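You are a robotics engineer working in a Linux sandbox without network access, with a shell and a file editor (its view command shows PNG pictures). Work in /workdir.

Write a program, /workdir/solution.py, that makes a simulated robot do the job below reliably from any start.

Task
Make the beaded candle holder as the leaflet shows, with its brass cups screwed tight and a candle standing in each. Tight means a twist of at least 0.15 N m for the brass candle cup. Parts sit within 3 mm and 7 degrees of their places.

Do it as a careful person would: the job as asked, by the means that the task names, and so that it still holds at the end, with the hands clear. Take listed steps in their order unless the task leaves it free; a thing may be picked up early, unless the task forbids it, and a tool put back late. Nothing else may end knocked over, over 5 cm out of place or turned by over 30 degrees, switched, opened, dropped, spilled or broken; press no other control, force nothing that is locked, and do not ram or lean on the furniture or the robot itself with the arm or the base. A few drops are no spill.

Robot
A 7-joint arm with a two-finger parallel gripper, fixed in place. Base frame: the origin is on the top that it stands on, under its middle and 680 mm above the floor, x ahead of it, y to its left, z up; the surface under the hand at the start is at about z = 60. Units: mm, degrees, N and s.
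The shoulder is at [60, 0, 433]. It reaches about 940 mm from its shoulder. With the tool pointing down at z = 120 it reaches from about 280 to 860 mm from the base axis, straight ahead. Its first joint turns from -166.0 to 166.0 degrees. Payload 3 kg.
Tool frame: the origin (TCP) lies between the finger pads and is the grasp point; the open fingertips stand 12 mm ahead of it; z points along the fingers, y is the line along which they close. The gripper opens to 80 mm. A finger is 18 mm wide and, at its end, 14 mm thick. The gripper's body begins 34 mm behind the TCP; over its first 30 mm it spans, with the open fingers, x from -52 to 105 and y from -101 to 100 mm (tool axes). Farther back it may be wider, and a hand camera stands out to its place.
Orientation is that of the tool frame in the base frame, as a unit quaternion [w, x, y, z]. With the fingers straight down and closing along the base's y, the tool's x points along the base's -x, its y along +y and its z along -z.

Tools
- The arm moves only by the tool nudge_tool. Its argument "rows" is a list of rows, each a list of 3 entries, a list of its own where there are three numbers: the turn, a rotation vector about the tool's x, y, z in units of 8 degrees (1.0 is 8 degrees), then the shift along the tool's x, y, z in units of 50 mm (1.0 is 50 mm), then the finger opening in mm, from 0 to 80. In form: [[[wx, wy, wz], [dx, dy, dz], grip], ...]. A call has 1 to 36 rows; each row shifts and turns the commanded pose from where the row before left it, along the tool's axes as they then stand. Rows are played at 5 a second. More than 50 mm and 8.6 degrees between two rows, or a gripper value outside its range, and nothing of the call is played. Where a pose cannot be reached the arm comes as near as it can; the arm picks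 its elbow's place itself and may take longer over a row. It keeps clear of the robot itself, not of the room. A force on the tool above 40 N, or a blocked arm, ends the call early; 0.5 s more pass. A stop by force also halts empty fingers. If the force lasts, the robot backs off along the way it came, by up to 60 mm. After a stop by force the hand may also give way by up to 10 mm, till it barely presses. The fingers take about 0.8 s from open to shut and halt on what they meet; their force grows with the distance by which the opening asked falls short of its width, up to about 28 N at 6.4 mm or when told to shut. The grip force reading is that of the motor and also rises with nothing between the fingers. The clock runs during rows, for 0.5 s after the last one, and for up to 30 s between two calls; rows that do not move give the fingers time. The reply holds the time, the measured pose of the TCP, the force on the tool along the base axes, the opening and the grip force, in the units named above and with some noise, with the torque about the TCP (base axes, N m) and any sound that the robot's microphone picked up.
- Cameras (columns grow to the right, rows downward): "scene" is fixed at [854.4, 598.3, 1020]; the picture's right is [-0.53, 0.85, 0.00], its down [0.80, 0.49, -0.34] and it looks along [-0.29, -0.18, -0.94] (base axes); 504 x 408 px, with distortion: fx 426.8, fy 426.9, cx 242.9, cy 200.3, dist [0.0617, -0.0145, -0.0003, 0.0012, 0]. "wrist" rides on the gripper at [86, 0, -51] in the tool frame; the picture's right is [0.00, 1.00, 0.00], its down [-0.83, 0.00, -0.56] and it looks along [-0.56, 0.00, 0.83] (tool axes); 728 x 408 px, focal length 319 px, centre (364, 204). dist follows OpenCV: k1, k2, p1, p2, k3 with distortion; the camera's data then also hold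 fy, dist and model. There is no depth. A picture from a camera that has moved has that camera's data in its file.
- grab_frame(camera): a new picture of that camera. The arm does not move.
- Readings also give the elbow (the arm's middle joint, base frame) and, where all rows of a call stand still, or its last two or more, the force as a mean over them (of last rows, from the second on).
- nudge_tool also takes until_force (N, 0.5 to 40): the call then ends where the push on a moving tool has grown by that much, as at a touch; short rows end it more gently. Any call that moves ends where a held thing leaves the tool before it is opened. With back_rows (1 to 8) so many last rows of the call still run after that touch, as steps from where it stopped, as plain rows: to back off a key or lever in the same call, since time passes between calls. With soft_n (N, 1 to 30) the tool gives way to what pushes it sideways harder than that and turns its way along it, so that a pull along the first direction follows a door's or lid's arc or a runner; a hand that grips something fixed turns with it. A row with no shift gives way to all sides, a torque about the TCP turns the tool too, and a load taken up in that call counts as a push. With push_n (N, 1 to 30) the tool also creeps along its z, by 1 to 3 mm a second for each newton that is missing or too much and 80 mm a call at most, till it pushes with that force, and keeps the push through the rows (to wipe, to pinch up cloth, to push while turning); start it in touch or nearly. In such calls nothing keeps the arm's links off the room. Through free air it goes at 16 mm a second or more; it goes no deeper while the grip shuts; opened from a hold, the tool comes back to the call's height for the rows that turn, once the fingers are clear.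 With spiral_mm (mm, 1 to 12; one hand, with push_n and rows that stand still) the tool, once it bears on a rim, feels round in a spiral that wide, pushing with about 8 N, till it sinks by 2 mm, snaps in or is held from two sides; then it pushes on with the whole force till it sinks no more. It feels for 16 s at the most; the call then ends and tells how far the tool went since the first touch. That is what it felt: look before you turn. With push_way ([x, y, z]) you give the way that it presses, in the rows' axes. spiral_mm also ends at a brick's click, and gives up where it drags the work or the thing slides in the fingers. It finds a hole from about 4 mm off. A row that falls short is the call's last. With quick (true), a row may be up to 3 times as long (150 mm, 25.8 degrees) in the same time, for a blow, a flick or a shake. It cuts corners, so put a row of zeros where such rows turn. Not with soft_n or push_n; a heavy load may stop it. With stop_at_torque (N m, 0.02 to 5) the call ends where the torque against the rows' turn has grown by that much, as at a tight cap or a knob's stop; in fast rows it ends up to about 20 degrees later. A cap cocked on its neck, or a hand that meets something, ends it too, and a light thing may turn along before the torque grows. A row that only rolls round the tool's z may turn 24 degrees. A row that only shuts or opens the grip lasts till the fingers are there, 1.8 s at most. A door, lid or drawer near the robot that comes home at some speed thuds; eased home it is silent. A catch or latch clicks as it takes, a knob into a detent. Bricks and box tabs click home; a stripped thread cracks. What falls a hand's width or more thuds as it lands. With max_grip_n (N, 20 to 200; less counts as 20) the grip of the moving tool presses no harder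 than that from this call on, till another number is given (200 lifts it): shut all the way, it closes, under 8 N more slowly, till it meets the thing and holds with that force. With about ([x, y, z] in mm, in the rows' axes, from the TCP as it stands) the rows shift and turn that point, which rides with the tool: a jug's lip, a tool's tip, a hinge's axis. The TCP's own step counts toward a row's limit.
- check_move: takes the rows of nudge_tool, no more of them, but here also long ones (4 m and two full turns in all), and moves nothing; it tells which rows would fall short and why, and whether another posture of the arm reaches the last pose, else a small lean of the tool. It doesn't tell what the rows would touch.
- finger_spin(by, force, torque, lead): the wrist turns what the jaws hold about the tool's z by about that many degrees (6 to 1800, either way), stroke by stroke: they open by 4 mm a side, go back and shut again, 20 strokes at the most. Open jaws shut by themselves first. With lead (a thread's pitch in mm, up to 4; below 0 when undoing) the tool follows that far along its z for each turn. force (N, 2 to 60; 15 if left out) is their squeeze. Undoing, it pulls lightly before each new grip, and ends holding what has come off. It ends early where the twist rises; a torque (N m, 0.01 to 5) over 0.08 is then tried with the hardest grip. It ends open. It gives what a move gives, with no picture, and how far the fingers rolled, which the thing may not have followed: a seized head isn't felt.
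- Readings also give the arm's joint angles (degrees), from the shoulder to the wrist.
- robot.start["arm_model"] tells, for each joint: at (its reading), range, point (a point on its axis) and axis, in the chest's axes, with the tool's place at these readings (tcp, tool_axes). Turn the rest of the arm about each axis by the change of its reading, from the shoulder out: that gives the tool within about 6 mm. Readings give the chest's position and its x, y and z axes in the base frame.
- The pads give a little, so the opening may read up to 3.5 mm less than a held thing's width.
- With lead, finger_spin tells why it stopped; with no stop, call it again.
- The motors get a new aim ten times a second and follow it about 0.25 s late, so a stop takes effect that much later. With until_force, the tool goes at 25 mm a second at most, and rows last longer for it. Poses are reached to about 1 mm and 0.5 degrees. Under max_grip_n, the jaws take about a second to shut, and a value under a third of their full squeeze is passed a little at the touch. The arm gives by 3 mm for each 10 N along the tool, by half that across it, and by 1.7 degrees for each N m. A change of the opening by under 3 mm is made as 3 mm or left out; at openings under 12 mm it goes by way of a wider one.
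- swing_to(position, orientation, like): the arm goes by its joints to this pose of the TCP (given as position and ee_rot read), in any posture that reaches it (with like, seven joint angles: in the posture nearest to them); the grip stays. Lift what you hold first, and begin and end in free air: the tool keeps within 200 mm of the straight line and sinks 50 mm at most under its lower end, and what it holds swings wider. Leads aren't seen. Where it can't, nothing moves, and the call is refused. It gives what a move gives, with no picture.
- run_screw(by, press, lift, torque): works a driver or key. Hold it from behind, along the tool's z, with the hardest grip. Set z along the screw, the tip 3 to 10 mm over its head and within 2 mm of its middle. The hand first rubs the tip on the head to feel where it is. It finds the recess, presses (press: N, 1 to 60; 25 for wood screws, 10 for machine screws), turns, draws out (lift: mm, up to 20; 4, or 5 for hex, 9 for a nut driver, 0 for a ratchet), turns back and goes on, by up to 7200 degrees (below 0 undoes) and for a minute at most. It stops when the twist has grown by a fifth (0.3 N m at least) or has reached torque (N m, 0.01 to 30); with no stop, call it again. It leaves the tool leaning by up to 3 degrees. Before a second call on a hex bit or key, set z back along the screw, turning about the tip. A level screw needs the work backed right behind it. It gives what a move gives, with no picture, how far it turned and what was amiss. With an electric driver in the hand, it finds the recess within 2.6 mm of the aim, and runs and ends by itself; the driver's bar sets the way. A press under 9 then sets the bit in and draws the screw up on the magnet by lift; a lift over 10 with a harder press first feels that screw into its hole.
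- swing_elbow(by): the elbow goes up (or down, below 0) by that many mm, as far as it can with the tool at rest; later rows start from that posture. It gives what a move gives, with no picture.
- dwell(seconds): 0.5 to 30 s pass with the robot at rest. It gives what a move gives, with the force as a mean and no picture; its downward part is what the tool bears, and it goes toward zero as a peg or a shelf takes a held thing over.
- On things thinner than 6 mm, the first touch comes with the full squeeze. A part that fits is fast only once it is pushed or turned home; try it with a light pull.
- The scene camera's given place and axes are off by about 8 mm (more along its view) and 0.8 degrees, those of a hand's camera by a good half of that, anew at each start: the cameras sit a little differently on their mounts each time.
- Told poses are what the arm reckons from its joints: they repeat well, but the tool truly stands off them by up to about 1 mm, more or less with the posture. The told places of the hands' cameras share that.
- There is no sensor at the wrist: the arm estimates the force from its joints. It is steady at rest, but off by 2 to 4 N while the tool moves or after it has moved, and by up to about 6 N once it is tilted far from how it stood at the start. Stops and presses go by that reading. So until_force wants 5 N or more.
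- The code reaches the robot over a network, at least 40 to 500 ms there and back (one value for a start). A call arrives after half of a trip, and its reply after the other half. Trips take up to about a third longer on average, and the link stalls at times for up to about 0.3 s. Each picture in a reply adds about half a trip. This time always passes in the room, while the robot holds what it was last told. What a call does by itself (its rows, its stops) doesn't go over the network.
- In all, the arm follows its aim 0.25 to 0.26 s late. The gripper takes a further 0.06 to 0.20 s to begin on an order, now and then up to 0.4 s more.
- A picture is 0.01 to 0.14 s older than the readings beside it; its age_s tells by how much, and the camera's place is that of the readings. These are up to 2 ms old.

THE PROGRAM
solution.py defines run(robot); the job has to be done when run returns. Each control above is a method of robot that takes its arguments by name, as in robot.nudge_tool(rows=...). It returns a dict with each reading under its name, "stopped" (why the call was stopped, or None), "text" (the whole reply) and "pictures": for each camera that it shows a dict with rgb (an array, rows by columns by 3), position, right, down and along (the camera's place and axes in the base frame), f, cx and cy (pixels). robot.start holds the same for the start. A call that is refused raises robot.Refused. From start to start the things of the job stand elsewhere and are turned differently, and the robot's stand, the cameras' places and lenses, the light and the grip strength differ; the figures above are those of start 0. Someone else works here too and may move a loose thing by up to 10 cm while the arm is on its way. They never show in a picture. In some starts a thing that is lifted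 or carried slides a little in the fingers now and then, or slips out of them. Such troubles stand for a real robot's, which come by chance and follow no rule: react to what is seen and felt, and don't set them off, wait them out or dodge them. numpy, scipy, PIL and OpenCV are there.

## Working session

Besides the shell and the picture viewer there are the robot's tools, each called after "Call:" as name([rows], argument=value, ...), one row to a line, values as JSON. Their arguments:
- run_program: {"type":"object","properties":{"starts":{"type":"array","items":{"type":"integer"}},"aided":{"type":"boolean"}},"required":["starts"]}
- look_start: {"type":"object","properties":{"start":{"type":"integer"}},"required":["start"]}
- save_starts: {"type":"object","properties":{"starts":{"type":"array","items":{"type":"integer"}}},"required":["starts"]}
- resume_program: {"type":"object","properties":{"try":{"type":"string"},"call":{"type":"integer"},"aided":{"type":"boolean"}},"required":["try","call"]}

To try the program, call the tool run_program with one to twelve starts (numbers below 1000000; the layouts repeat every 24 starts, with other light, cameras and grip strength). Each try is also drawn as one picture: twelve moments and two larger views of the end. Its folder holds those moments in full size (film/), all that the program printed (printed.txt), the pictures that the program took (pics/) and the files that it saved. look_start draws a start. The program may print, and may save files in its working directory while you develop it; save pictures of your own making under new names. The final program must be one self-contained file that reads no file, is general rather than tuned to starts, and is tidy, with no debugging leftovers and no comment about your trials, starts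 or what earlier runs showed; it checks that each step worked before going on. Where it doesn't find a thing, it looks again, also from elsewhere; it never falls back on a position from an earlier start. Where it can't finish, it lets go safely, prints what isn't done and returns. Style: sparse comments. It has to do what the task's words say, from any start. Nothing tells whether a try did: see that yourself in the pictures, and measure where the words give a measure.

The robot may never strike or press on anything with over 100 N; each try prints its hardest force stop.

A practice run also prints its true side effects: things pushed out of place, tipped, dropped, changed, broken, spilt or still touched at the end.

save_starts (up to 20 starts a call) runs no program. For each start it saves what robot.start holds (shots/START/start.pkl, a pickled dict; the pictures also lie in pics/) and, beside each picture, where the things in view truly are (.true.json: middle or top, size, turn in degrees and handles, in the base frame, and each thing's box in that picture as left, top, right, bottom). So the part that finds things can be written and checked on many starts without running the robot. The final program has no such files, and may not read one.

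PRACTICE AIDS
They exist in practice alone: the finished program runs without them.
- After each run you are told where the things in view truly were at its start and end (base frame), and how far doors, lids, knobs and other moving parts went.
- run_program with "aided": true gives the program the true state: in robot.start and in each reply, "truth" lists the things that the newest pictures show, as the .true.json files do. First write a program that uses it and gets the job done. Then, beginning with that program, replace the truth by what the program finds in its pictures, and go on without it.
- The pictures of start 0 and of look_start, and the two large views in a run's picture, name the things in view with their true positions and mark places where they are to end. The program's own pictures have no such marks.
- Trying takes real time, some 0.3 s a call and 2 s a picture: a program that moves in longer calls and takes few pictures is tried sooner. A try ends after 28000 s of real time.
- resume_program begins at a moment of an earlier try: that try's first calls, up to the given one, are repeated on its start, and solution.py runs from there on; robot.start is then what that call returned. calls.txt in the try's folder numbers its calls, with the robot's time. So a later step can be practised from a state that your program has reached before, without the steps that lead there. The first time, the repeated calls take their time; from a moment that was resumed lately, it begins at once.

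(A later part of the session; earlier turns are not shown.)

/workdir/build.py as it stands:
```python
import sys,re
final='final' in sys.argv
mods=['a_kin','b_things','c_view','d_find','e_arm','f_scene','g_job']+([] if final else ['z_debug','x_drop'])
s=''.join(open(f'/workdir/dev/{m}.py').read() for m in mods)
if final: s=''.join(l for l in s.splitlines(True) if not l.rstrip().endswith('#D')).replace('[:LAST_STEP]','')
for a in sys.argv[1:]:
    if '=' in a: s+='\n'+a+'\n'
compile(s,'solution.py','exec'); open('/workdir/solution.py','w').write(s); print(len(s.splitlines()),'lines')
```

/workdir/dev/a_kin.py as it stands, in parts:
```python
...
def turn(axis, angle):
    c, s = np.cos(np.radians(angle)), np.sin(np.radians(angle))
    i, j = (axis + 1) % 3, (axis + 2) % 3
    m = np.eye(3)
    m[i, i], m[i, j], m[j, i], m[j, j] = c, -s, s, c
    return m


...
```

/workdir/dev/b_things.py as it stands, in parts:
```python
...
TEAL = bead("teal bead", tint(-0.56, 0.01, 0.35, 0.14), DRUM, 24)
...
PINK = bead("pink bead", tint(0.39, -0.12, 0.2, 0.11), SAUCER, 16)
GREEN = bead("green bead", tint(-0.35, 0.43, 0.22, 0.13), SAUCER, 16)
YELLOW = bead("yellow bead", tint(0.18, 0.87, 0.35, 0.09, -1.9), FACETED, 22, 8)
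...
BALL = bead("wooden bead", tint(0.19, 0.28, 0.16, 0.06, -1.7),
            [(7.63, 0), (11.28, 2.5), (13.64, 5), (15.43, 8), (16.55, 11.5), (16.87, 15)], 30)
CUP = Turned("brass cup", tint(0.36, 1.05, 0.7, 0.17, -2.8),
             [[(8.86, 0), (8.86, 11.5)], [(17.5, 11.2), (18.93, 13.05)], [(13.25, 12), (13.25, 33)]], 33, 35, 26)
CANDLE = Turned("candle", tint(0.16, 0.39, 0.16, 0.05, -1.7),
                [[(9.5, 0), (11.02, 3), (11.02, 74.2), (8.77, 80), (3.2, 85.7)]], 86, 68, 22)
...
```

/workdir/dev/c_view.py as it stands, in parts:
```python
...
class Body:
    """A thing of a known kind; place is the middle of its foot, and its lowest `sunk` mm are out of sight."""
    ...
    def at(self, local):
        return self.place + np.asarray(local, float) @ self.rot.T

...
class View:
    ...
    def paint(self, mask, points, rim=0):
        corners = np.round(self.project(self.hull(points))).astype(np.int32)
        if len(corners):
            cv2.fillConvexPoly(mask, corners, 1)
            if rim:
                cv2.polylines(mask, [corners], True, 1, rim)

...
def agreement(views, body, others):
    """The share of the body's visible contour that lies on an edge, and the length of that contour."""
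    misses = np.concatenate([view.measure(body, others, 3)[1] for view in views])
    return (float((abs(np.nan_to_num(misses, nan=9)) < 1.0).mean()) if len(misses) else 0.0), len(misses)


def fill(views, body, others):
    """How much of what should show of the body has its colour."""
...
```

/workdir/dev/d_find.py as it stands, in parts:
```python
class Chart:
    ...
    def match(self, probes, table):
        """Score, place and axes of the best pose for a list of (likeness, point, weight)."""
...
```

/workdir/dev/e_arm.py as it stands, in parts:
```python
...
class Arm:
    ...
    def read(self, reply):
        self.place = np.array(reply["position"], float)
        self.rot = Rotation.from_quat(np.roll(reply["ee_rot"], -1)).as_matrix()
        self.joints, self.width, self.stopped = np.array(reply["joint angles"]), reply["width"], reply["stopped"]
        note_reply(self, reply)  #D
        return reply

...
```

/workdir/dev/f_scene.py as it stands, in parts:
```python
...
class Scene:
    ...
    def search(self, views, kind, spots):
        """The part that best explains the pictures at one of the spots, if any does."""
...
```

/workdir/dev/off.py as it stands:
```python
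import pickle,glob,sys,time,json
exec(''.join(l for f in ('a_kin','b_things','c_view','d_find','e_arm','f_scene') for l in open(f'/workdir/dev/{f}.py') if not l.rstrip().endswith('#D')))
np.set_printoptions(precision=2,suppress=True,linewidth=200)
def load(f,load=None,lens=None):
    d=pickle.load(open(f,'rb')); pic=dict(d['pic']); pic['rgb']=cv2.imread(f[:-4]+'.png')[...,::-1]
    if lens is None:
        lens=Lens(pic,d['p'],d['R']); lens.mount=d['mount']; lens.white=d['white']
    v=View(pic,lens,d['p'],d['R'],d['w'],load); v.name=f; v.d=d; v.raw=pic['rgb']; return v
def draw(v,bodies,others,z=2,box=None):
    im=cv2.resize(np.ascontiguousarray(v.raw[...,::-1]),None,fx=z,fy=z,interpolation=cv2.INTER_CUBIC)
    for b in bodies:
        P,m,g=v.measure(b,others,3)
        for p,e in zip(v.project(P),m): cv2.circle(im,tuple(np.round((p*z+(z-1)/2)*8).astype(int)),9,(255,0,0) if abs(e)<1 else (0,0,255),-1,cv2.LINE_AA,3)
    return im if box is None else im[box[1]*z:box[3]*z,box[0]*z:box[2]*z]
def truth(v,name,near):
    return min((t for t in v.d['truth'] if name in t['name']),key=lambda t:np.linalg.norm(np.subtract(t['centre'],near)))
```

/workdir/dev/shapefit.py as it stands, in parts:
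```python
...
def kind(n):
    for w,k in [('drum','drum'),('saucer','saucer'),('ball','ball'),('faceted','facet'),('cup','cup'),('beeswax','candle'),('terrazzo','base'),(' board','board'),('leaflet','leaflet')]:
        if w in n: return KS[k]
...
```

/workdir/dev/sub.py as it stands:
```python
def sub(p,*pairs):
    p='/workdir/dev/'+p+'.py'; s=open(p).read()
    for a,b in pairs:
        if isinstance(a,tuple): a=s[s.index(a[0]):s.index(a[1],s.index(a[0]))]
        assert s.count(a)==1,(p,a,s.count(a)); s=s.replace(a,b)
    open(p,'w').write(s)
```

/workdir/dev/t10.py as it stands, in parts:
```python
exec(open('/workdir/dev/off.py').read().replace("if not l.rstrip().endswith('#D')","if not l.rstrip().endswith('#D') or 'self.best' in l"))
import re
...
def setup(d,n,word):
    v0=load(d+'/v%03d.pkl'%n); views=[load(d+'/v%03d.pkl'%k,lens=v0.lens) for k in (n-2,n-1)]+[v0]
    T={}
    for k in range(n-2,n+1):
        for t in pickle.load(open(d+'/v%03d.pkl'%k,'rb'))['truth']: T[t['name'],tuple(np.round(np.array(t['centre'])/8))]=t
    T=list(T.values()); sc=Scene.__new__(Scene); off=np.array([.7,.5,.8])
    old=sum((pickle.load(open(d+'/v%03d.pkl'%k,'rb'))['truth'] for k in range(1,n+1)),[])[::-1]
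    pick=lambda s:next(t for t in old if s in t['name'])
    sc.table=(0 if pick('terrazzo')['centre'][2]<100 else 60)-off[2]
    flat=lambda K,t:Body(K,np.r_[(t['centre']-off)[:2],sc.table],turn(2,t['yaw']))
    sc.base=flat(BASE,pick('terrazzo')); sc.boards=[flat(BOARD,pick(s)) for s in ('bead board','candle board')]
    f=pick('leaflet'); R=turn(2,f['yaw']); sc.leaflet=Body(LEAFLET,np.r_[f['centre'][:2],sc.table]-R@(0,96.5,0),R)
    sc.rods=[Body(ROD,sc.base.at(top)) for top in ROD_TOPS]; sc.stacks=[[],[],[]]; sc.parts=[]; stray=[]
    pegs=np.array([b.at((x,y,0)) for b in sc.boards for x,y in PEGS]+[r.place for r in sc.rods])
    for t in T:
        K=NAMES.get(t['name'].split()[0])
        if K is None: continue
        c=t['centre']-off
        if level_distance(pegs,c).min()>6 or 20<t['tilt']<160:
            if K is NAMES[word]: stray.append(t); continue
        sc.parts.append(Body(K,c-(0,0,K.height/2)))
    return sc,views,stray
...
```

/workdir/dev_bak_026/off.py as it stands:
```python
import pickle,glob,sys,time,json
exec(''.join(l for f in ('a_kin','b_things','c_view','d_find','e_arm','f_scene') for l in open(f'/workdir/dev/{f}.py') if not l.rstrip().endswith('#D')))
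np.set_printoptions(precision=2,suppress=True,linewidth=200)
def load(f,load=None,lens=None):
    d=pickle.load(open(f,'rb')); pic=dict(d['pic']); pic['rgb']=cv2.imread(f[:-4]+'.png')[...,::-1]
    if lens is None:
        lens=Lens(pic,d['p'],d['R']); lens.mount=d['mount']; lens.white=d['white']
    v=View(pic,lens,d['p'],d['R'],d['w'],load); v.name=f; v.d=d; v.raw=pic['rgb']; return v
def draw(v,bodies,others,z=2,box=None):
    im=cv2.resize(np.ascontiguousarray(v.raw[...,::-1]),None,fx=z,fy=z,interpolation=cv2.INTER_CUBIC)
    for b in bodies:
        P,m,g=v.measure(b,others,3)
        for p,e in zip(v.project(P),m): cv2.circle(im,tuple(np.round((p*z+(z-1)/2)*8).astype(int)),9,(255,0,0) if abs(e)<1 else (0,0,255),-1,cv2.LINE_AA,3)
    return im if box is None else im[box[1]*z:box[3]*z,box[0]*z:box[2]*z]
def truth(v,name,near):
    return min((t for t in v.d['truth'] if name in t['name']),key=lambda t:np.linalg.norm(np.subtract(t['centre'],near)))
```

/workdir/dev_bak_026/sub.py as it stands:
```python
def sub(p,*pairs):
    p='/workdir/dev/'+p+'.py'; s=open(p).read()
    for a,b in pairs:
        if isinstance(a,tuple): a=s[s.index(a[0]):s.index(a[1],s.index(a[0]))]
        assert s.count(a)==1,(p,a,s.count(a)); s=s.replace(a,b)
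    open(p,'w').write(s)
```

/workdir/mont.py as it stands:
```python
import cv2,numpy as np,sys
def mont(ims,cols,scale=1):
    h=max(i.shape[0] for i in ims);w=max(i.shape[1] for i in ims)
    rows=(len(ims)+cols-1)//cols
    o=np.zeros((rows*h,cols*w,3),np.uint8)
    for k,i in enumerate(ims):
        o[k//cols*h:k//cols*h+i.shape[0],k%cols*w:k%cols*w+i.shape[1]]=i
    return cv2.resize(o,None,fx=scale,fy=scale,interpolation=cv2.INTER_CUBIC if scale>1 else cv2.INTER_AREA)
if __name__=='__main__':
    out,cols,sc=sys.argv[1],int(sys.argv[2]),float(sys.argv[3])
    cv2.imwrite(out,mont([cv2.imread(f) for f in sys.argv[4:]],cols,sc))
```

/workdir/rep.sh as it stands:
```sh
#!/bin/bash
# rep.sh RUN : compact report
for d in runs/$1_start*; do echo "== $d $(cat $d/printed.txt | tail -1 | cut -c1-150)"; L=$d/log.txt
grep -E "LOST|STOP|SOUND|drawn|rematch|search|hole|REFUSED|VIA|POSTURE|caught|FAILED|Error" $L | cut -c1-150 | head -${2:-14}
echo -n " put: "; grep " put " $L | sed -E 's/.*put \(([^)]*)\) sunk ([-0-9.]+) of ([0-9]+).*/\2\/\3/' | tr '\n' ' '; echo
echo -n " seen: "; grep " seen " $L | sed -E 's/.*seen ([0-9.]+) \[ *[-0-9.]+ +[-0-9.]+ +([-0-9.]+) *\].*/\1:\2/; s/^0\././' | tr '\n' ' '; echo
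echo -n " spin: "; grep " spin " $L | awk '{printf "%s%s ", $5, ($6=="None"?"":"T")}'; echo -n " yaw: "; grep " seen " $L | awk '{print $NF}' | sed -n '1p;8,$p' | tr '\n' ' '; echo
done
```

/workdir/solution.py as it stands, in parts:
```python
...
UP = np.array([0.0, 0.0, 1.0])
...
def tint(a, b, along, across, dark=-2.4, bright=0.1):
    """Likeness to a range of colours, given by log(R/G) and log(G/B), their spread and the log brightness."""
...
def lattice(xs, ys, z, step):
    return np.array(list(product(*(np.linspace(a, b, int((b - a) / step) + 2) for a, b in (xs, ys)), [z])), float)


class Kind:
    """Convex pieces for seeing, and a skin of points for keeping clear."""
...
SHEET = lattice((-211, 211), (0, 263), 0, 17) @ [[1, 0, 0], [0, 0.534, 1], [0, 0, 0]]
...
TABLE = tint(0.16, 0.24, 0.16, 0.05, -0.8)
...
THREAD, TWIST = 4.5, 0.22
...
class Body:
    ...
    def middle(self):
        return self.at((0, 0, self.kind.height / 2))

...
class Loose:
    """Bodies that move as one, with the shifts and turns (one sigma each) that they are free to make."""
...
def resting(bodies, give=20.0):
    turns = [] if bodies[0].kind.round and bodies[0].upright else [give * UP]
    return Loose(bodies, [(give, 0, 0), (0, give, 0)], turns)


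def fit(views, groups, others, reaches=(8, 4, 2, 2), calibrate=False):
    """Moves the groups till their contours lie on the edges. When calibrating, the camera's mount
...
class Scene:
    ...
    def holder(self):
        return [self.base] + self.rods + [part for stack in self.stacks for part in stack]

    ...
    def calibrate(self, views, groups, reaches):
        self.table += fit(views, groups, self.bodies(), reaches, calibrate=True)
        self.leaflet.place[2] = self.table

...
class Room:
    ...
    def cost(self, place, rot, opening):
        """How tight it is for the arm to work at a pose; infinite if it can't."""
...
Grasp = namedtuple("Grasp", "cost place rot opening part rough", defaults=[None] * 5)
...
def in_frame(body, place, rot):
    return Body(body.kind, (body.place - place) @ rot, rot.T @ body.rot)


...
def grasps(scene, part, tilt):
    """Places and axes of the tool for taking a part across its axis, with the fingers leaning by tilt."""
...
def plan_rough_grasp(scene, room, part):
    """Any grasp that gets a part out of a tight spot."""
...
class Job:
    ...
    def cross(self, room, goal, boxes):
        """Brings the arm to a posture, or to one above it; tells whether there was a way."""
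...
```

```bash
cd /workdir; grep -n "log(" solution.py | cut -c1-110; cat > /tmp/e.py <<'E'
import sys; sys.path.insert(0,'/workdir/dev')
from sub import sub
sub('a_kin',('from collections import namedtuple\n','''"""Builds the beaded candle holder: beads onto the rods, brass cups screwed tight, a candle into each cup.

Things are found with the hand's camera, by fitting the outlines of their shapes to the edges in its pictures.
"""
from collections import namedtuple
'''),('UP = np.array([0.0, 0.0, 1.0])\n','UP = np.array([0.0, 0.0, 1.0])\nfirst = itemgetter(0)\n'))
sub('b_things',('''LEAFLET = Kind("leaflet", tint(0.02, 0.02, 0.09, 0.07, -0.55, 0.25), [SHEET],
               np.vstack([SHEET, lattice((-211, 211), (0, 263), 0, 25) @ [[1, 0, 0], [0, -0.2, 1], [0, 0, 0]] + (0, 193, 0)]), 265)
''','''PROP = lattice((-211, 211), (0, 263), 0, 25) @ [[1, 0, 0], [0, -0.2, 1], [0, 0, 0]] + (0, 193, 0)
LEAFLET = Kind("leaflet", tint(0.02, 0.02, 0.09, 0.07, -0.55, 0.25), [SHEET], np.vstack([SHEET, PROP]), 265)
'''),('THREAD, TWIST = 4.5, 0.22\n','THREAD = 4.5  # turns from first touch to tight, 1 mm each\nTWIST = 0.22  # N m\n'))
sub('d_find',('''                  [(TABLE, (x, -10, 0), 1) for x in (-200, -70, 70, 200)] + [(TABLE, (x, 5, 0), 2) for x in (-224, 224)])
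''','''                  [(TABLE, (x, -10, 0), 1) for x in (-200, -70, 70, 200)] +
                  [(TABLE, (x, 5, 0), 2) for x in (-224, 224)])
'''))
sub('e_arm',('''            quaternion = np.roll(Rotation.from_matrix(rot).as_quat(), 1)
''','''            quaternion = np.roll(Rotation.from_matrix(rot).as_quat(), 1).tolist()
'''),('orientation=quaternion.tolist()','orientation=quaternion'))
sub('f_scene',('first = itemgetter(0)\n',''),
('''        self.calibrate(views, [resting(self.holder())] + [resting([b]) for b in self.boards + self.parts], (6, 4, 2, 2))
''','''        groups = [resting(self.holder())] + [resting([body]) for body in self.boards + self.parts]
        self.calibrate(views, groups, (6, 4, 2, 2))
'''),
('''        return [part for part in self.parts if (abs(in_frame(part, board.place, board.rot).middle[:2]) < (66, 136)).all()]
''','''        return [part for part in self.parts
                if (abs(in_frame(part, board.place, board.rot).middle[:2]) < (66, 136)).all()]
'''),
('''            fit(views, [Loose([trial], np.diag([0.5, 0.5, 3]), [20 * UP] * (not part.kind.round))], others, (8, 4, 2, 2))
''','''            fit(views, [Loose([trial], np.diag([0.5, 0.5, 3]), [20 * UP] * (not part.kind.round))], others)
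'''),
('plan_rough_grasp(scene, room, part)\n\n','plan_rough_grasp(room, part)\n\n'),('def plan_rough_grasp(scene, room, part)','def plan_rough_grasp(room, part)'),
('''                best = min(best, Grasp(cost + room.cost(place, rot, opening), place, rot, opening, part, True), key=first)
''','''                cost += room.cost(place, rot, opening)
                best = min(best, Grasp(cost, place, rot, opening, part, True), key=first)
'''),
('''        if all(room.cost(*pose, kind.width + 10) == np.inf for tilt in (0, -30, 20) for pose in grasps(scene, moved, tilt)):
''','''        poses = (pose for tilt in (0, -30, 20) for pose in grasps(scene, moved, tilt))
        if all(room.cost(*pose, kind.width + 10) == np.inf for pose in poses):
'''),
('HOVER = 55\nASIDE = 50\n','# ---------------------------------------------------------------- planning\n\nHOVER = 55\nASIDE = 50\n'))
sub('g_job',('''            if not any(via is not None and self.cross(room, via, boxes) and self.cross(room, goal, boxes) for via in vias):
''','''            if not any(via is not None and self.cross(room, via, boxes) and self.cross(room, goal, boxes)
                       for via in vias):
'''))
E
python3 /tmp/e.py; python3 build.py final;  awk 'length>120{print FNR": "$0}' solution.py; grep -n "plan_rough" dev/t*.py; python3 build.py
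```

```text
200:    """Likeness to a range of colours, given by log(R/G) and log(G/B), their spread and the log brightness
204:        level = np.log(rgb)
613:        edges = np.hypot(*(contrast(change) for change in np.gradient(np.log(view.rgb), axis=(0, 1))))
644:        bore, rim = (np.log(view.colours(pixels).mean(-1)) for pixels in spots)
1524 lines
1633 lines
```

Call:
run_program(starts=[49,61,62,63,64,66,68], aided=true)

```text
start 49: the program ran to its end; ended at 1148 s after 490 calls; force stops 0; side effects: none; picture: runs/037_start49/film.png
truly, at the start (base frame, mm): teal drum bead middle [332.0, 198.0, 20.0], turned -7.0 degrees; wooden ball bead middle [323.0, 126.0, 23.0], turned -7.0 degrees; yellow faceted bead middle [269.0, 278.0, 19.0], turned -7.0 degrees; green saucer bead middle [715.0, 326.0, 16.0], turned 19.0 degrees; wooden ball bead middle [260.0, 206.0, 23.0], turned -7.0 degrees; teal drum bead middle [252.0, 135.0, 20.0], turned -7.0 degrees; beeswax candle middle [854.0, 145.0, 51.0], turned 19.0 degrees; beeswax candle middle [831.0, 213.0, 51.0], turned 19.0 degrees; beeswax candle middle [807.0, 281.0, 51.0], turned 19.0 degrees; brass candle cup middle [786.0, 122.0, 25.0], turned -71.0 degrees; brass candle cup middle [763.0, 190.0, 25.0], turned -71.0 degrees; brass candle cup middle [739.0, 258.0, 25.0], turned -71.0 degrees; terrazzo candle base middle [545.0, 230.0, 64.0], turned 0.0 degrees; bead board middle [292.0, 166.0, 7.0], turned -7.0 degrees; purple drum bead middle [340.0, 269.0, 20.0], turned -7.0 degrees
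truly, at the end (base frame, mm): pink saucer bead middle [622.0, 229.0, 55.0], turned -12.0 degrees; wooden ball bead middle [544.0, 229.0, 38.0], turned 174.0 degrees; green saucer bead middle [545.0, 228.0, 83.0], turned -150.0 degrees; wooden ball bead middle [545.0, 228.0, 106.0], turned 152.0 degrees; teal drum bead middle [623.0, 229.0, 35.0], turned -31.0 degrees; pink saucer bead middle [466.0, 228.0, 55.0], turned 13.0 degrees; beeswax candle middle [466.0, 229.0, 119.0], turned 70.0 degrees; beeswax candle middle [623.0, 229.0, 119.0], turned -125.0 degrees; beeswax candle middle [545.0, 229.0, 177.0], turned -166.0 degrees; brass candle cup middle [466.0, 229.0, 80.0], turned -162.0 degrees; brass candle cup middle [622.0, 229.0, 80.0], turned 90.0 degrees; brass candle cup middle [544.0, 229.0, 138.0], turned 48.0 degrees; terrazzo candle base middle [544.0, 229.0, 64.0], turned 0.0 degrees; candle holder leaflet middle [545.0, 505.0, 133.0], turned 0.0 degrees; purple drum bead middle [340.0, 269.0, 20.0], turned -7.0 degrees; bead board middle [292.0, 166.0, 7.0], turned -7.0 degrees
Done: all beads are on, the cups are tight and the candles stand in them.

start 61: the program ran to its end; ended at 956 s after 440 calls; force stops 0; side effects: none; picture: runs/037_start61/film.png
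truly, at the start (base frame, mm): teal drum bead middle [723.0, 222.0, 80.0], turned 120.0 degrees; pink saucer bead middle [884.0, 233.0, 76.0], turned 120.0 degrees; wooden ball bead middle [785.0, 258.0, 83.0], turned 120.0 degrees; yellow faceted bead middle [698.0, 123.0, 79.0], turned 120.0 degrees; green saucer bead middle [389.0, 466.0, 76.0], turned 135.0 degrees; wooden ball bead middle [760.0, 160.0, 83.0], turned 120.0 degrees; teal drum bead middle [822.0, 196.0, 80.0], turned 120.0 degrees; pink saucer bead middle [847.0, 295.0, 76.0], turned 120.0 degrees; beeswax candle middle [491.0, 670.0, 111.0], turned 135.0 degrees; beeswax candle middle [440.0, 619.0, 111.0], turned 135.0 degrees; beeswax candle middle [389.0, 568.0, 111.0], turned 135.0 degrees; brass candle cup middle [542.0, 619.0, 85.0], turned 45.0 degrees; brass candle cup middle [491.0, 568.0, 85.0], turned 45.0 degrees; brass candle cup middle [440.0, 517.0, 85.0], turned 45.0 degrees; orange faceted bead middle [338.0, 517.0, 79.0], turned 135.0 degrees; candle holder leaflet middle [397.0, 173.0, 193.0], turned 134.0 degrees
truly, at the end (base frame, mm): pink saucer bead middle [527.0, 417.0, 115.0], turned -10.0 degrees; wooden ball bead middle [583.0, 362.0, 98.0], turned -48.0 degrees; green saucer bead middle [583.0, 363.0, 143.0], turned 126.0 degrees; wooden ball bead middle [582.0, 362.0, 166.0], turned -42.0 degrees; teal drum bead middle [639.0, 307.0, 95.0], turned -124.0 degrees; pink saucer bead middle [638.0, 307.0, 115.0], turned -45.0 degrees; beeswax candle middle [638.0, 308.0, 179.0], turned -130.0 degrees; beeswax candle middle [527.0, 418.0, 179.0], turned 71.0 degrees; beeswax candle middle [583.0, 363.0, 237.0], turned -30.0 degrees; brass candle cup middle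 [638.0, 308.0, 140.0], turned 47.0 degrees; brass candle cup middle [527.0, 417.0, 140.0], turned -82.0 degrees; brass candle cup middle [583.0, 363.0, 198.0], turned 14.0 degrees; terrazzo candle base middle [583.0, 363.0, 124.0], turned 135.0 degrees; candle holder leaflet middle [397.0, 173.0, 193.0], turned 134.0 degrees; purple drum bead middle [661.0, 185.0, 80.0], turned 120.0 degrees; candle board middle [440.0, 568.0, 72.0], turned 135.0 degrees
Done: all beads are on, the cups are tight and the candles stand in them.

start 62: the program ran to its end; ended at 1074 s after 453 calls; force stops 0; side effects: none; picture: runs/037_start62/film.png
truly, at the start (base frame, mm): teal drum bead middle [420.0, 122.0, 20.0], turned -5.0 degrees; pink saucer bead middle [336.0, -15.0, 16.0], turned -5.0 degrees; wooden ball bead middle [414.0, 50.0, 23.0], turned -5.0 degrees; yellow faceted bead middle [355.0, 200.0, 19.0], turned -5.0 degrees; green saucer bead middle [773.0, 161.0, 16.0], turned 13.0 degrees; wooden ball bead middle [348.0, 129.0, 23.0], turned -5.0 degrees; teal drum bead middle [342.0, 57.0, 20.0], turned -5.0 degrees; pink saucer bead middle [407.0, -21.0, 16.0], turned -5.0 degrees; beeswax candle middle [891.0, -34.0, 51.0], turned 13.0 degrees; beeswax candle middle [875.0, 36.0, 51.0], turned 13.0 degrees; beeswax candle middle [859.0, 107.0, 51.0], turned 13.0 degrees; brass candle cup middle [820.0, -50.0, 25.0], turned -77.0 degrees; brass candle cup middle [805.0, 21.0, 25.0], turned -77.0 degrees; brass candle cup middle [789.0, 91.0, 25.0], turned -77.0 degrees; terrazzo candle base middle [595.0, 180.0, 64.0], turned 0.0 degrees; bead board middle [381.0, 90.0, 7.0], turned -5.0 degrees
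truly, at the end (base frame, mm): teal drum bead middle [516.0, 177.0, 35.0], turned 160.0 degrees; pink saucer bead middle [671.0, 177.0, 55.0], turned 27.0 degrees; wooden ball bead middle [593.0, 177.0, 38.0], turned -179.0 degrees; green saucer bead middle [594.0, 177.0, 83.0], turned 23.0 degrees; wooden ball bead middle [593.0, 177.0, 106.0], turned 169.0 degrees; teal drum bead middle [672.0, 177.0, 35.0], turned -10.0 degrees; pink saucer bead middle [516.0, 177.0, 55.0], turned 137.0 degrees; beeswax candle middle [516.0, 176.0, 119.0], turned 68.0 degrees; beeswax candle middle [672.0, 178.0, 119.0], turned -122.0 degrees; beeswax candle middle [594.0, 177.0, 177.0], turned -153.0 degrees; brass candle cup middle [516.0, 177.0, 80.0], turned -105.0 degrees; brass candle cup middle [672.0, 178.0, 80.0], turned 97.0 degrees; brass candle cup middle [594.0, 177.0, 138.0], turned -138.0 degrees; terrazzo candle base middle [594.0, 177.0, 64.0], turned 0.0 degrees; purple drum bead middle [426.0, 194.0, 20.0], turned -5.0 degrees; candle holder leaflet middle [627.0, 446.0, 133.0], turned 2.0 degrees
Done: all beads are on, the cups are tight and the candles stand in them.

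start 63: the program ran to its end; ended at 1001 s after 465 calls; force stops 0; side effects: none; picture: runs/037_start63/film.png
truly, at the start (base frame, mm): teal drum bead middle [348.0, 265.0, 20.0], turned -5.0 degrees; pink saucer bead middle [265.0, 127.0, 16.0], turned -5.0 degrees; wooden ball bead middle [342.0, 193.0, 23.0], turned -5.0 degrees; yellow faceted bead middle [282.0, 343.0, 19.0], turned -5.0 degrees; green saucer bead middle [723.0, 323.0, 16.0], turned 6.0 degrees; wooden ball bead middle [276.0, 271.0, 23.0], turned -5.0 degrees; teal drum bead middle [271.0, 199.0, 20.0], turned -5.0 degrees; pink saucer bead middle [337.0, 122.0, 16.0], turned -5.0 degrees; beeswax candle middle [815.0, 116.0, 51.0], turned 6.0 degrees; beeswax candle middle [808.0, 187.0, 51.0], turned 6.0 degrees; beeswax candle middle [801.0, 259.0, 51.0], turned 6.0 degrees; brass candle cup middle [744.0, 108.0, 25.0], turned -84.0 degrees; brass candle cup middle [737.0, 180.0, 25.0], turned -84.0 degrees; brass candle cup middle [730.0, 252.0, 25.0], turned -84.0 degrees; terrazzo candle base middle [545.0, 230.0, 64.0], turned 0.0 degrees; bead board middle [309.0, 232.0, 7.0], turned -5.0 degrees
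truly, at the end (base frame, mm): pink saucer bead middle [622.0, 229.0, 55.0], turned -20.0 degrees; wooden ball bead middle [544.0, 229.0, 106.0], turned 175.0 degrees; green saucer bead middle [544.0, 228.0, 83.0], turned 31.0 degrees; wooden ball bead middle [544.0, 228.0, 38.0], turned 155.0 degrees; teal drum bead middle [623.0, 228.0, 35.0], turned -3.0 degrees; pink saucer bead middle [467.0, 229.0, 55.0], turned -171.0 degrees; beeswax candle middle [544.0, 229.0, 177.0], turned -114.0 degrees; beeswax candle middle [623.0, 229.0, 119.0], turned 1.0 degrees; beeswax candle middle [466.0, 229.0, 119.0], turned 65.0 degrees; brass candle cup middle [544.0, 228.0, 138.0], turned -145.0 degrees; brass candle cup middle [622.0, 229.0, 80.0], turned 92.0 degrees; brass candle cup middle [466.0, 228.0, 80.0], turned 68.0 degrees; terrazzo candle base middle [544.0, 228.0, 64.0], turned 0.0 degrees; candle holder leaflet middle [625.0, 485.0, 133.0], turned -2.0 degrees; purple drum bead middle [354.0, 337.0, 20.0], turned -5.0 degrees; bead board middle [309.0, 232.0, 7.0], turned -5.0 degrees
Done: all beads are on, the cups are tight and the candles stand in them.

start 64: the program ran to its end; ended at 980 s after 426 calls; force stops 0; side effects: none; picture: runs/037_start64/film.png
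truly, at the start (base frame, mm): teal drum bead middle [707.0, 175.0, 80.0], turned 139.0 degrees; pink saucer bead middle [856.0, 236.0, 76.0], turned 139.0 degrees; wooden ball bead middle [754.0, 229.0, 83.0], turned 139.0 degrees; yellow faceted bead middle [713.0, 74.0, 79.0], turned 139.0 degrees; green saucer bead middle [395.0, 446.0, 76.0], turned 131.0 degrees; wooden ball bead middle [761.0, 128.0, 83.0], turned 139.0 degrees; teal drum bead middle [808.0, 182.0, 80.0], turned 139.0 degrees; pink saucer bead middle [802.0, 284.0, 76.0], turned 139.0 degrees; beeswax candle middle [511.0, 642.0, 111.0], turned 131.0 degrees; beeswax candle middle [457.0, 595.0, 111.0], turned 131.0 degrees; beeswax candle middle [402.0, 548.0, 111.0], turned 131.0 degrees; brass candle cup middle [558.0, 587.0, 85.0], turned 41.0 degrees; brass candle cup middle [504.0, 540.0, 85.0], turned 41.0 degrees; brass candle cup middle [449.0, 493.0, 85.0], turned 41.0 degrees; candle holder leaflet middle [395.0, 184.0, 193.0], turned 135.0 degrees; terrazzo candle base middle [583.0, 364.0, 124.0], turned 135.0 degrees
truly, at the end (base frame, mm): pink saucer bead middle [638.0, 308.0, 115.0], turned -36.0 degrees; wooden ball bead middle [582.0, 363.0, 98.0], turned -19.0 degrees; green saucer bead middle [583.0, 364.0, 143.0], turned 140.0 degrees; wooden ball bead middle [583.0, 363.0, 166.0], turned -21.0 degrees; teal drum bead middle [638.0, 309.0, 95.0], turned -159.0 degrees; pink saucer bead middle [528.0, 418.0, 115.0], turned -62.0 degrees; beeswax candle middle [638.0, 308.0, 179.0], turned 51.0 degrees; beeswax candle middle [527.0, 419.0, 179.0], turned 106.0 degrees; beeswax candle middle [583.0, 363.0, 237.0], turned -169.0 degrees; brass candle cup middle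 [638.0, 308.0, 140.0], turned 24.0 degrees; brass candle cup middle [528.0, 418.0, 140.0], turned -84.0 degrees; brass candle cup middle [583.0, 363.0, 198.0], turned -20.0 degrees; terrazzo candle base middle [583.0, 363.0, 124.0], turned 135.0 degrees; candle holder leaflet middle [395.0, 184.0, 193.0], turned 135.0 degrees; candle board middle [453.0, 544.0, 72.0], turned 131.0 degrees; orange faceted bead middle [347.0, 501.0, 79.0], turned 131.0 degrees
Done: all beads are on, the cups are tight and the candles stand in them.

start 66: the program ran to its end; ended at 1080 s after 434 calls; force stops 0; side effects: none; picture: runs/037_start66/film.png
truly, at the start (base frame, mm): teal drum bead middle [696.0, 227.0, 80.0], turned 137.0 degrees; pink saucer bead middle [847.0, 283.0, 76.0], turned 137.0 degrees; wooden ball bead middle [745.0, 279.0, 83.0], turned 137.0 degrees; yellow faceted bead middle [700.0, 125.0, 79.0], turned 137.0 degrees; green saucer bead middle [362.0, 412.0, 76.0], turned 140.0 degrees; wooden ball bead middle [749.0, 178.0, 83.0], turned 137.0 degrees; teal drum bead middle [798.0, 230.0, 80.0], turned 137.0 degrees; pink saucer bead middle [794.0, 332.0, 76.0], turned 137.0 degrees; beeswax candle middle [447.0, 623.0, 111.0], turned 140.0 degrees; beeswax candle middle [401.0, 568.0, 111.0], turned 140.0 degrees; beeswax candle middle [354.0, 513.0, 111.0], turned 140.0 degrees; brass candle cup middle [502.0, 576.0, 85.0], turned 50.0 degrees; brass candle cup middle [456.0, 521.0, 85.0], turned 50.0 degrees; brass candle cup middle [409.0, 466.0, 85.0], turned 50.0 degrees; candle holder leaflet middle [389.0, 170.0, 193.0], turned 135.0 degrees; orange faceted bead middle [307.0, 458.0, 79.0], turned 140.0 degrees
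truly, at the end (base frame, mm): pink saucer bead middle [639.0, 309.0, 115.0], turned -37.0 degrees; wooden ball bead middle [583.0, 364.0, 98.0], turned -20.0 degrees; green saucer bead middle [582.0, 363.0, 143.0], turned -123.0 degrees; wooden ball bead middle [582.0, 364.0, 166.0], turned 157.0 degrees; teal drum bead middle [638.0, 308.0, 95.0], turned 54.0 degrees; pink saucer bead middle [528.0, 419.0, 115.0], turned 12.0 degrees; beeswax candle middle [639.0, 309.0, 179.0], turned -46.0 degrees; beeswax candle middle [528.0, 419.0, 179.0], turned -100.0 degrees; beeswax candle middle [583.0, 364.0, 237.0], turned 59.0 degrees; brass candle cup middle [638.0, 309.0, 140.0], turned 41.0 degrees; brass candle cup middle [528.0, 418.0, 140.0], turned -99.0 degrees; brass candle cup middle [583.0, 364.0, 198.0], turned 109.0 degrees; terrazzo candle base middle [583.0, 364.0, 124.0], turned 135.0 degrees; candle holder leaflet middle [389.0, 170.0, 193.0], turned 135.0 degrees; purple drum bead middle [647.0, 174.0, 80.0], turned 137.0 degrees; candle board middle [405.0, 517.0, 72.0], turned 140.0 degrees
Done: all beads are on, the cups are tight and the candles stand in them.

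start 68: the program ran to its end; ended at 906 s after 452 calls; force stops 0; side effects: none; picture: runs/037_start68/film.png
truly, at the start (base frame, mm): teal drum bead middle [396.0, 230.0, 20.0], turned 0.0 degrees; pink saucer bead middle [324.0, 85.0, 16.0], turned 0.0 degrees; wooden ball bead middle [396.0, 158.0, 23.0], turned 0.0 degrees; yellow faceted bead middle [323.0, 301.0, 19.0], turned 0.0 degrees; green saucer bead middle [795.0, 198.0, 16.0], turned -8.0 degrees; wooden ball bead middle [324.0, 229.0, 23.0], turned 0.0 degrees; teal drum bead middle [324.0, 157.0, 20.0], turned 0.0 degrees; pink saucer bead middle [396.0, 86.0, 16.0], turned 0.0 degrees; beeswax candle middle [837.0, -25.0, 51.0], turned -8.0 degrees; beeswax candle middle [847.0, 46.0, 51.0], turned -8.0 degrees; beeswax candle middle [857.0, 117.0, 51.0], turned -8.0 degrees; brass candle cup middle [766.0, -16.0, 25.0], turned -98.0 degrees; brass candle cup middle [776.0, 56.0, 25.0], turned -98.0 degrees; brass candle cup middle [785.0, 127.0, 25.0], turned -98.0 degrees; purple drum bead middle [395.0, 302.0, 20.0], turned 0.0 degrees; candle holder leaflet middle [595.0, 455.0, 133.0], turned 0.0 degrees
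truly, at the end (base frame, mm): pink saucer bead middle [671.0, 179.0, 55.0], turned 9.0 degrees; wooden ball bead middle [593.0, 178.0, 38.0], turned -18.0 degrees; green saucer bead middle [594.0, 178.0, 83.0], turned -36.0 degrees; wooden ball bead middle [594.0, 178.0, 106.0], turned 156.0 degrees; teal drum bead middle [672.0, 178.0, 35.0], turned -15.0 degrees; pink saucer bead middle [516.0, 178.0, 55.0], turned 40.0 degrees; beeswax candle middle [594.0, 178.0, 177.0], turned 63.0 degrees; beeswax candle middle [672.0, 178.0, 119.0], turned 123.0 degrees; beeswax candle middle [515.0, 178.0, 119.0], turned 157.0 degrees; brass candle cup middle [594.0, 178.0, 138.0], turned 128.0 degrees; brass candle cup middle [672.0, 178.0, 80.0], turned 94.0 degrees; brass candle cup middle [516.0, 178.0, 80.0], turned -33.0 degrees; terrazzo candle base middle [594.0, 178.0, 64.0], turned 0.0 degrees; candle holder leaflet middle [595.0, 455.0, 133.0], turned 0.0 degrees; purple drum bead middle [395.0, 302.0, 20.0], turned 0.0 degrees; bead board middle [360.0, 194.0, 7.0], turned 0.0 degrees
Done: all beads are on, the cups are tight and the candles stand in them.
```

```bash
cd /workdir; sed -i 's/LOST|STOP|SOUND/SHORT|follow|LOST|STOP|SOUND/' rep.sh; ./rep.sh 037 12 | grep -v "^ seen" | cut -c1-170 | sed 's/ yaw:.*//; s/Done: all.*/Done/'
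```

```text
== runs/037_start49 Done
 448 p36     STOP stopped in row 5: the held thing left the tool; the commanded pose is now the measured one [786.5 122.9  83.3] 0.0
 448 p36  LOST the brass cup slipped out
 475 p39     search brass cup 10 best 0.76 [786.4 124.8  22.5] [-0.3 -0.6 10. ] true [-0.4 -2.8  2.5] tilt 0
 508 p42     search brass cup 1 best 0.78 [786.4 123.8  24. ] [-0.1  0.5 10. ] true [-0.4 -1.8  1. ] tilt 0
1088 p61      follow candle 0.48 [ 0.4 -0.2  0. ]
 put: 43.7/44 37.2/36 46.0/46 20.1/20 20.2/20 41.9/42 40.5/42 33.0/34 1.8/7 2.4/7 2.6/7 19.7/25 21.3/25 20.6/25 
 spin: 1000.0 436.0T 1100.0 342.0T 1100.0 421.0T 
== runs/037_start61 Done
 908 p54      follow candle 0.49 [-0.1  0.   0. ]
 put: 41.5/42 43.6/44 46.7/48 20.2/20 20.4/20 41.8/42 41.7/42 33.9/34 1.8/7 2.1/7 1.9/7 21.0/25 19.5/25 20.3/25 
 spin: 1100.0 324.0T 1000.0 499.0T 1070.0 389.0T 
== runs/037_start62 Done
 put: 44.3/44 44.8/44 47.6/48 19.9/20 20.2/20 2.9/42 3.2/42 41.5/42 42.4/42 33.5/34 2.4/7 2.4/7 1.3/7 18.9/25 20.0/25 19.9/25 
 spin: 1050.0 536.0T 1100.0 366.0T 940.0 571.0T 
== runs/037_start63 Done
  84 p12     STOP stopped in row 4: the held thing left the tool; the commanded pose is now the measured one [347.3 264.6  63.2] 0.0
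  84 p12  LOST the teal bead slipped out
 112 p15     search teal bead 1 best 1.03 [346.9 264.6  19.9] [-0.1  0.  10. ] true [0.1 0.4 0.1] tilt 0
 139 p18     search teal bead 1 best 1.03 [346.7 264.5  20.6] [ 0.  -0.1 10. ] true [ 0.3  0.5 -0.6] tilt 0
 put: 44.3/44 43.2/44 44.8/46 20.6/20 20.9/20 41.2/42 40.9/42 33.6/34 2.3/7 2.7/7 2.3/7 20.0/25 20.7/25 20.1/25 
 spin: 1100.0 373.0T 1100.0 356.0T 1030.0 414.0T 
== runs/037_start64 Done
 put: 40.6/42 41.7/42 45.7/46 20.3/20 20.3/20 41.4/42 41.9/42 33.8/34 1.7/7 2.0/7 1.7/7 20.4/25 19.9/25 20.0/25 
 spin: 1100.0 420.0T 1000.0 559.0T 1040.0 414.0T 
== runs/037_start66 Done
 put: 43.9/44 41.3/42 47.7/48 19.2/20 19.8/20 42.4/42 41.8/42 32.9/34 1.6/7 2.1/7 2.2/7 20.0/25 19.8/25 20.8/25 
 spin: 1100.0 340.0T 1000.0 462.0T 1100.0 356.0T 
== runs/037_start68 Done
 put: 44.5/44 43.7/44 47.7/48 20.6/20 20.0/20 41.8/42 2.1/42 41.2/42 33.8/34 2.6/7 2.9/7 2.6/7 20.3/25 20.9/25 20.3/25 
 spin: 1050.0 416.0T 1100.0 344.0T 940.0 519.0T 
```

```bash
cd /workdir; python3 - <<'E'
import glob,re,collections,numpy as np
pre=collections.defaultdict(list); aim=[]; coarse=[]; sv=[]; fin=[]
for f in sorted(glob.glob('runs/03[457]_*/log.txt')):
    k=None
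    for l in open(f):
        m=re.match(r' *\d+ (p\d+) +(teal|pink|wooden|yellow|green|brass|candle)[a-z ]* \d$',l.rstrip())
        if m: k=m[2]
        m=re.search(r'(p\d+) +pre .*shows ([\d.]+)',l)
        if m: pre[k].append((float(m[2]),f[5:16],m[1]))
        m=re.search(r'(p\d+) +aim .*shows \[ *([\d.]+) +([\d.]+)',l)
        if m: aim.append((float(m[2]),float(m[3]),k,f[5:16],m[1]))
        if 'coarse' in l: coarse.append([float(x) for x in re.findall(r'0\.\d+',l)])
        m=re.search(r'survey (\d+).*shows ([\d.]+)',l)
        if m: sv.append((float(m[2]),m[1]))
        if 'final' in l: fin.append(l.split('final')[1].strip())
for k,v in pre.items(): print(k,sorted(v)[:4])
print('aim holder',sorted(aim)[:4]); print('aim part',sorted(aim,key=lambda a:a[1])[:5])
print('coarse min',np.min(coarse,0),len(coarse)); print(sorted(sv)[:4]); print(collections.Counter(fin))
E
```

```text
teal [(0.93, '037_start68', 'p15'), (0.96, '035_start52', 'p12'), (0.96, '035_start53', 'p12'), (0.96, '035_start59', 'p11')]
wooden [(0.78, '037_start63', 'p40'), (0.9, '035_start55', 'p33'), (0.9, '035_start58', 'p33'), (0.92, '035_start58', 'p18')]
pink [(0.85, '035_start53', 'p24'), (0.86, '037_start68', 'p21'), (0.87, '037_start62', 'p21'), (0.95, '035_start59', 'p23')]
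yellow [(0.58, '037_start66', 'p27'), (0.59, '035_start52', 'p28'), (0.63, '034_start51', 'p27'), (0.65, '034_start48', 'p27')]
green [(0.82, '034_start51', 'p30'), (0.93, '034_start69', 'p30'), (0.94, '035_start54', 'p30'), (0.95, '035_start59', 'p32')]
brass [(0.55, '035_start54', 'p36'), (0.6, '035_start58', 'p36'), (0.61, '034_start69', 'p47'), (0.61, '037_start62', 'p38')]
candle [(0.46, '035_start53', 'p54'), (0.48, '037_start49', 'p61'), (0.49, '037_start61', 'p54'), (0.57, '034_start50', 'p68')]
aim holder [(2.3, 9.6, 'wooden', '034_start69', 'p41'), (6.7, 9.4, 'candle', '037_start63', 'p59'), (6.8, 10.0, 'brass', '037_start63', 'p48'), (6.9, 6.4, 'candle', '037_start63', 'p56')]
aim part [(9.9, 2.8, 'yellow', '035_start54', 'p28'), (6.9, 6.4, 'candle', '037_start63', 'p56'), (7.4, 6.8, 'candle', '037_start63', 'p62'), (9.6, 6.8, 'yellow', '037_start68', 'p28'), (9.4, 6.9, 'candle', '037_start62', 'p57')]
coarse min [0.62 0.46 0.78 0.51] 21
[(0.56, '10'), (0.57, '11'), (0.58, '11'), (0.59, '11')]
Counter({'teal bead None': 42, 'pink bead None': 42, 'wooden bead None': 42, 'yellow bead None': 21})
```

```bash
cd /workdir; grep -h coarse runs/03[457]_*/log.txt | sed -E 's/np.float64//g; s/.*coarse//' | tr -d '()' | paste - - - ; grep -l "0.46)" runs/03[457]_*/log.txt; python3 mont.py v/a.png 2 0.8 runs/035_start53/v054.png runs/037_start49/v061.png runs/037_start61/v054.png runs/035_start54/v036.png
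```

```text
 60 [0.77, 0.65, 0.96, 0.82]	 60 [0.74, 0.63, 0.91, 0.73]	 0 [0.77, 0.72, 0.95, 0.84]
 0 [0.78, 0.65, 0.92, 0.82]	 60 [0.78, 0.7, 0.95, 0.81]	 60 [0.72, 0.63, 0.84, 0.82]
 60 [0.76, 0.68, 0.96, 0.81]	 60 [0.74, 0.66, 0.92, 0.8]	 60 [0.79, 0.64, 0.97, 0.68]
 60 [0.8, 0.7, 0.97, 0.68]	 40 [0.72, 0.68, 0.91, 0.73]	 0 [0.77, 0.65, 0.97, 0.79]
 60 [0.74, 0.63, 0.95, 0.78]	 60 [0.77, 0.55, 0.95, 0.81]	 0 [0.81, 0.71, 0.93, 0.84]
 60 [0.76, 0.62, 0.96, 0.8]	 0 [0.8, 0.64, 0.98, 0.79]	 0 [0.62, 0.46, 0.78, 0.51]
 60 [0.77, 0.68, 0.95, 0.78]	 60 [0.76, 0.71, 0.95, 0.8]	 0 [0.8, 0.65, 0.97, 0.85]
runs/037_start63/log.txt
```

View /workdir/v/a.png

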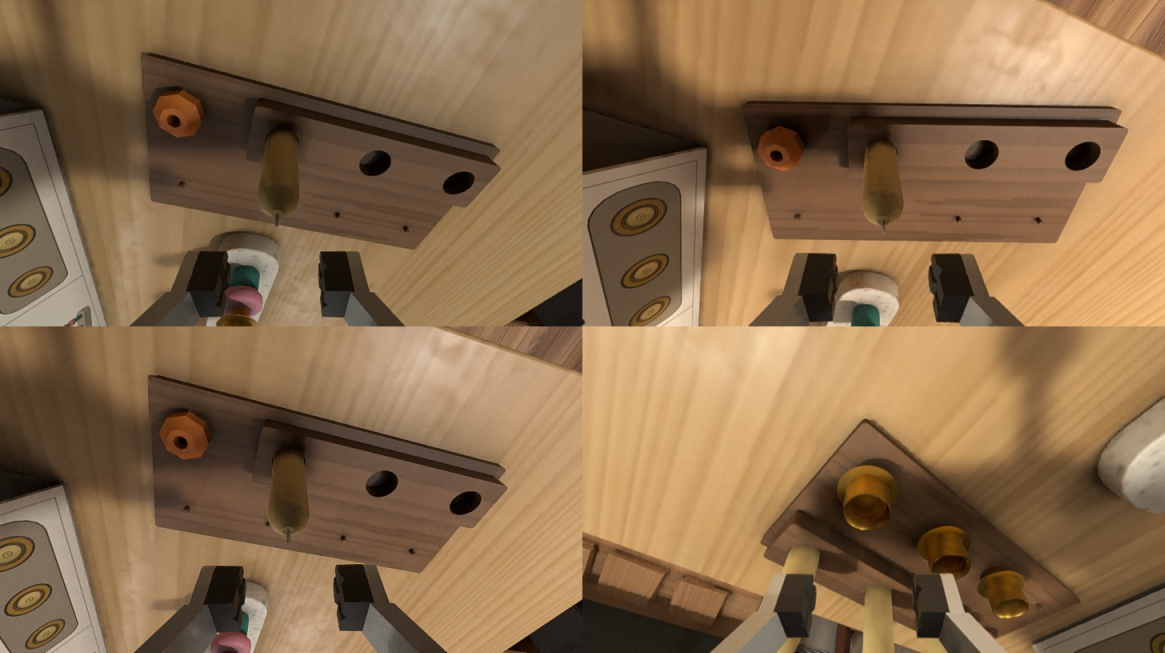

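```bash
cd /workdir; cat > dev/t12.py <<'E'
exec(open('/workdir/dev/off.py').read())
import re
NAMES={'teal':TEAL,'pink':PINK,'green':GREEN,'yellow':YELLOW,'wooden':BALL,'brass':CUP,'beeswax':CANDLE}
res={}
for d in sorted(glob.glob('/workdir/runs/03[457]_*')):
    for l in open(d+'/log.txt'):
        m=re.search(r'p(\d+) +pre ',l)
        if not m: continue
        v=load(d+'/v%03d.pkl'%int(m[1])); T=[t for t in v.d['truth'] if t['name'].split()[0] in NAMES]
        t=min(T,key=lambda t:np.linalg.norm(np.subtract(t['centre'],v.d['p']-(0,0,70))))
        K=NAMES[t['name'].split()[0]]
        if K.name.split()[0] not in sys.argv or t['tilt']>10: continue
        b=Body(K,t['centre']-np.array([0,0,K.height/2]),turn(2,t['yaw']),16*(K is CANDLE)); fit([v],[resting([b],3)],[],(4,2,2))
        mask=np.zeros_like(v.blind)
        for piece in K.pieces: v.paint(mask,b.at(np.maximum(piece,(-np.inf,-np.inf,b.sunk))))
        px=np.log(v.rgb[cv2.erode(mask,np.ones((5,5)))>v.blind]/v.lens.white); c=np.c_[px[:,0]-px[:,1],px[:,1]-px[:,2],px.mean(1)]
        res.setdefault(K.name,[]).append((fill([v],b,[]),agreement([v],b,[])[0],*np.median(c,0),*np.percentile(c[:,2],[15]),d[-11:],m[1]))
for k,r in res.items():
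    r.sort(); print(k,len(r),'min agreement %.2f'%min(x[1] for x in r))
    for x in r[:5]+r[len(r)//2:len(r)//2+1]+r[-1:]: print('  ',np.array(x[:6]),x[6:])
E
python3 dev/t12.py candle brass yellow; python3 - <<'E'
import pickle,glob,numpy as np
for d in sorted(glob.glob('/workdir/runs/03[457]_*')):
    w=pickle.load(open(d+'/v006.pkl','rb'))['white']; print(d[-2:],w.round(),end='; ')
E
python3 mont.py v/a.png 2 0.7 runs/037_start63/v001.png runs/037_start63/v003.png runs/037_start49/v001.png runs/037_start49/v003.png
```

```text
yellow bead 21 min agreement 0.55
   [ 0.61  0.72  0.22  0.83 -0.97 -1.31] ('037_start63', '34')
   [ 0.77  0.57  0.2   0.86 -1.27 -1.62] ('034_start51', '27')
   [ 0.77  0.8   0.15  0.8  -0.73 -1.24] ('034_start70', '33')
   [ 0.77  0.77  0.19  0.89 -1.11 -1.48] ('037_start49', '27')
   [ 0.82  0.78  0.15  0.8  -0.81 -1.31] ('037_start62', '27')
   [ 0.87  0.59  0.13  0.85 -0.6  -1.04] ('035_start59', '29')
   [ 0.93  0.55  0.16  0.88 -0.84 -1.04] ('035_start54', '27')
brass cup 64 min agreement 0.48
   [ 0.6   0.87  0.5   1.26 -2.01 -2.41] ('037_start63', '43')
   [ 0.6   0.72  0.46  1.24 -1.99 -2.44] ('037_start49', '47')
   [ 0.62  0.65  0.46  1.08 -1.92 -2.36] ('035_start58', '44')
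   [ 0.63  0.74  0.44  1.12 -1.94 -2.34] ('035_start53', '44')
   [ 0.63  0.88  0.49  1.3  -2.06 -2.41] ('037_start63', '47')
   [ 0.76  0.69  0.43  1.22 -1.89 -2.22] ('035_start55', '40')
   [ 0.91  0.74  0.38  1.11 -1.42 -1.97] ('034_start48', '36')
candle 64 min agreement 0.75
   [ 0.31  0.9   0.27  0.56 -1.37 -1.58] ('035_start53', '54')
   [ 0.37  0.8   0.26  0.52 -1.24 -1.42] ('037_start49', '61')
   [ 0.41  0.75  0.25  0.52 -1.43 -1.62] ('037_start61', '54')
   [ 0.44  0.83  0.25  0.51 -1.35 -1.51] ('035_start54', '54')
   [ 0.45  0.86  0.24  0.5  -1.28 -1.48] ('034_start50', '68')
   [ 0.71  1.    0.11  0.33 -0.36 -0.53] ('034_start50', '58')
   [ 0.93  0.94  0.14  0.37 -0.6  -0.78] ('037_start68', '49')
48 [217. 204. 187.]; 50 [230. 209. 188.]; 51 [259. 245. 222.]; 57 [255. 238. 217.]; 69 [222. 215. 203.]; 70 [257. 243. 219.]; 52 [206. 196. 182.]; 53 [207. 198. 178.]; 54 [246. 229. 200.]; 55 [239. 223. 198.]; 56 [235. 230. 226.]; 58 [233. 216. 192.]; 59 [229. 214. 193.]; 60 [223. 215. 204.]; 49 [246. 222. 190.]; 61 [238. 221. 202.]; 62 [248. 239. 220.]; 63 [261. 255. 229.]; 64 [204. 195. 179.]; 66 [223. 209. 185.]; 68 [247. 229. 204.]; 
```

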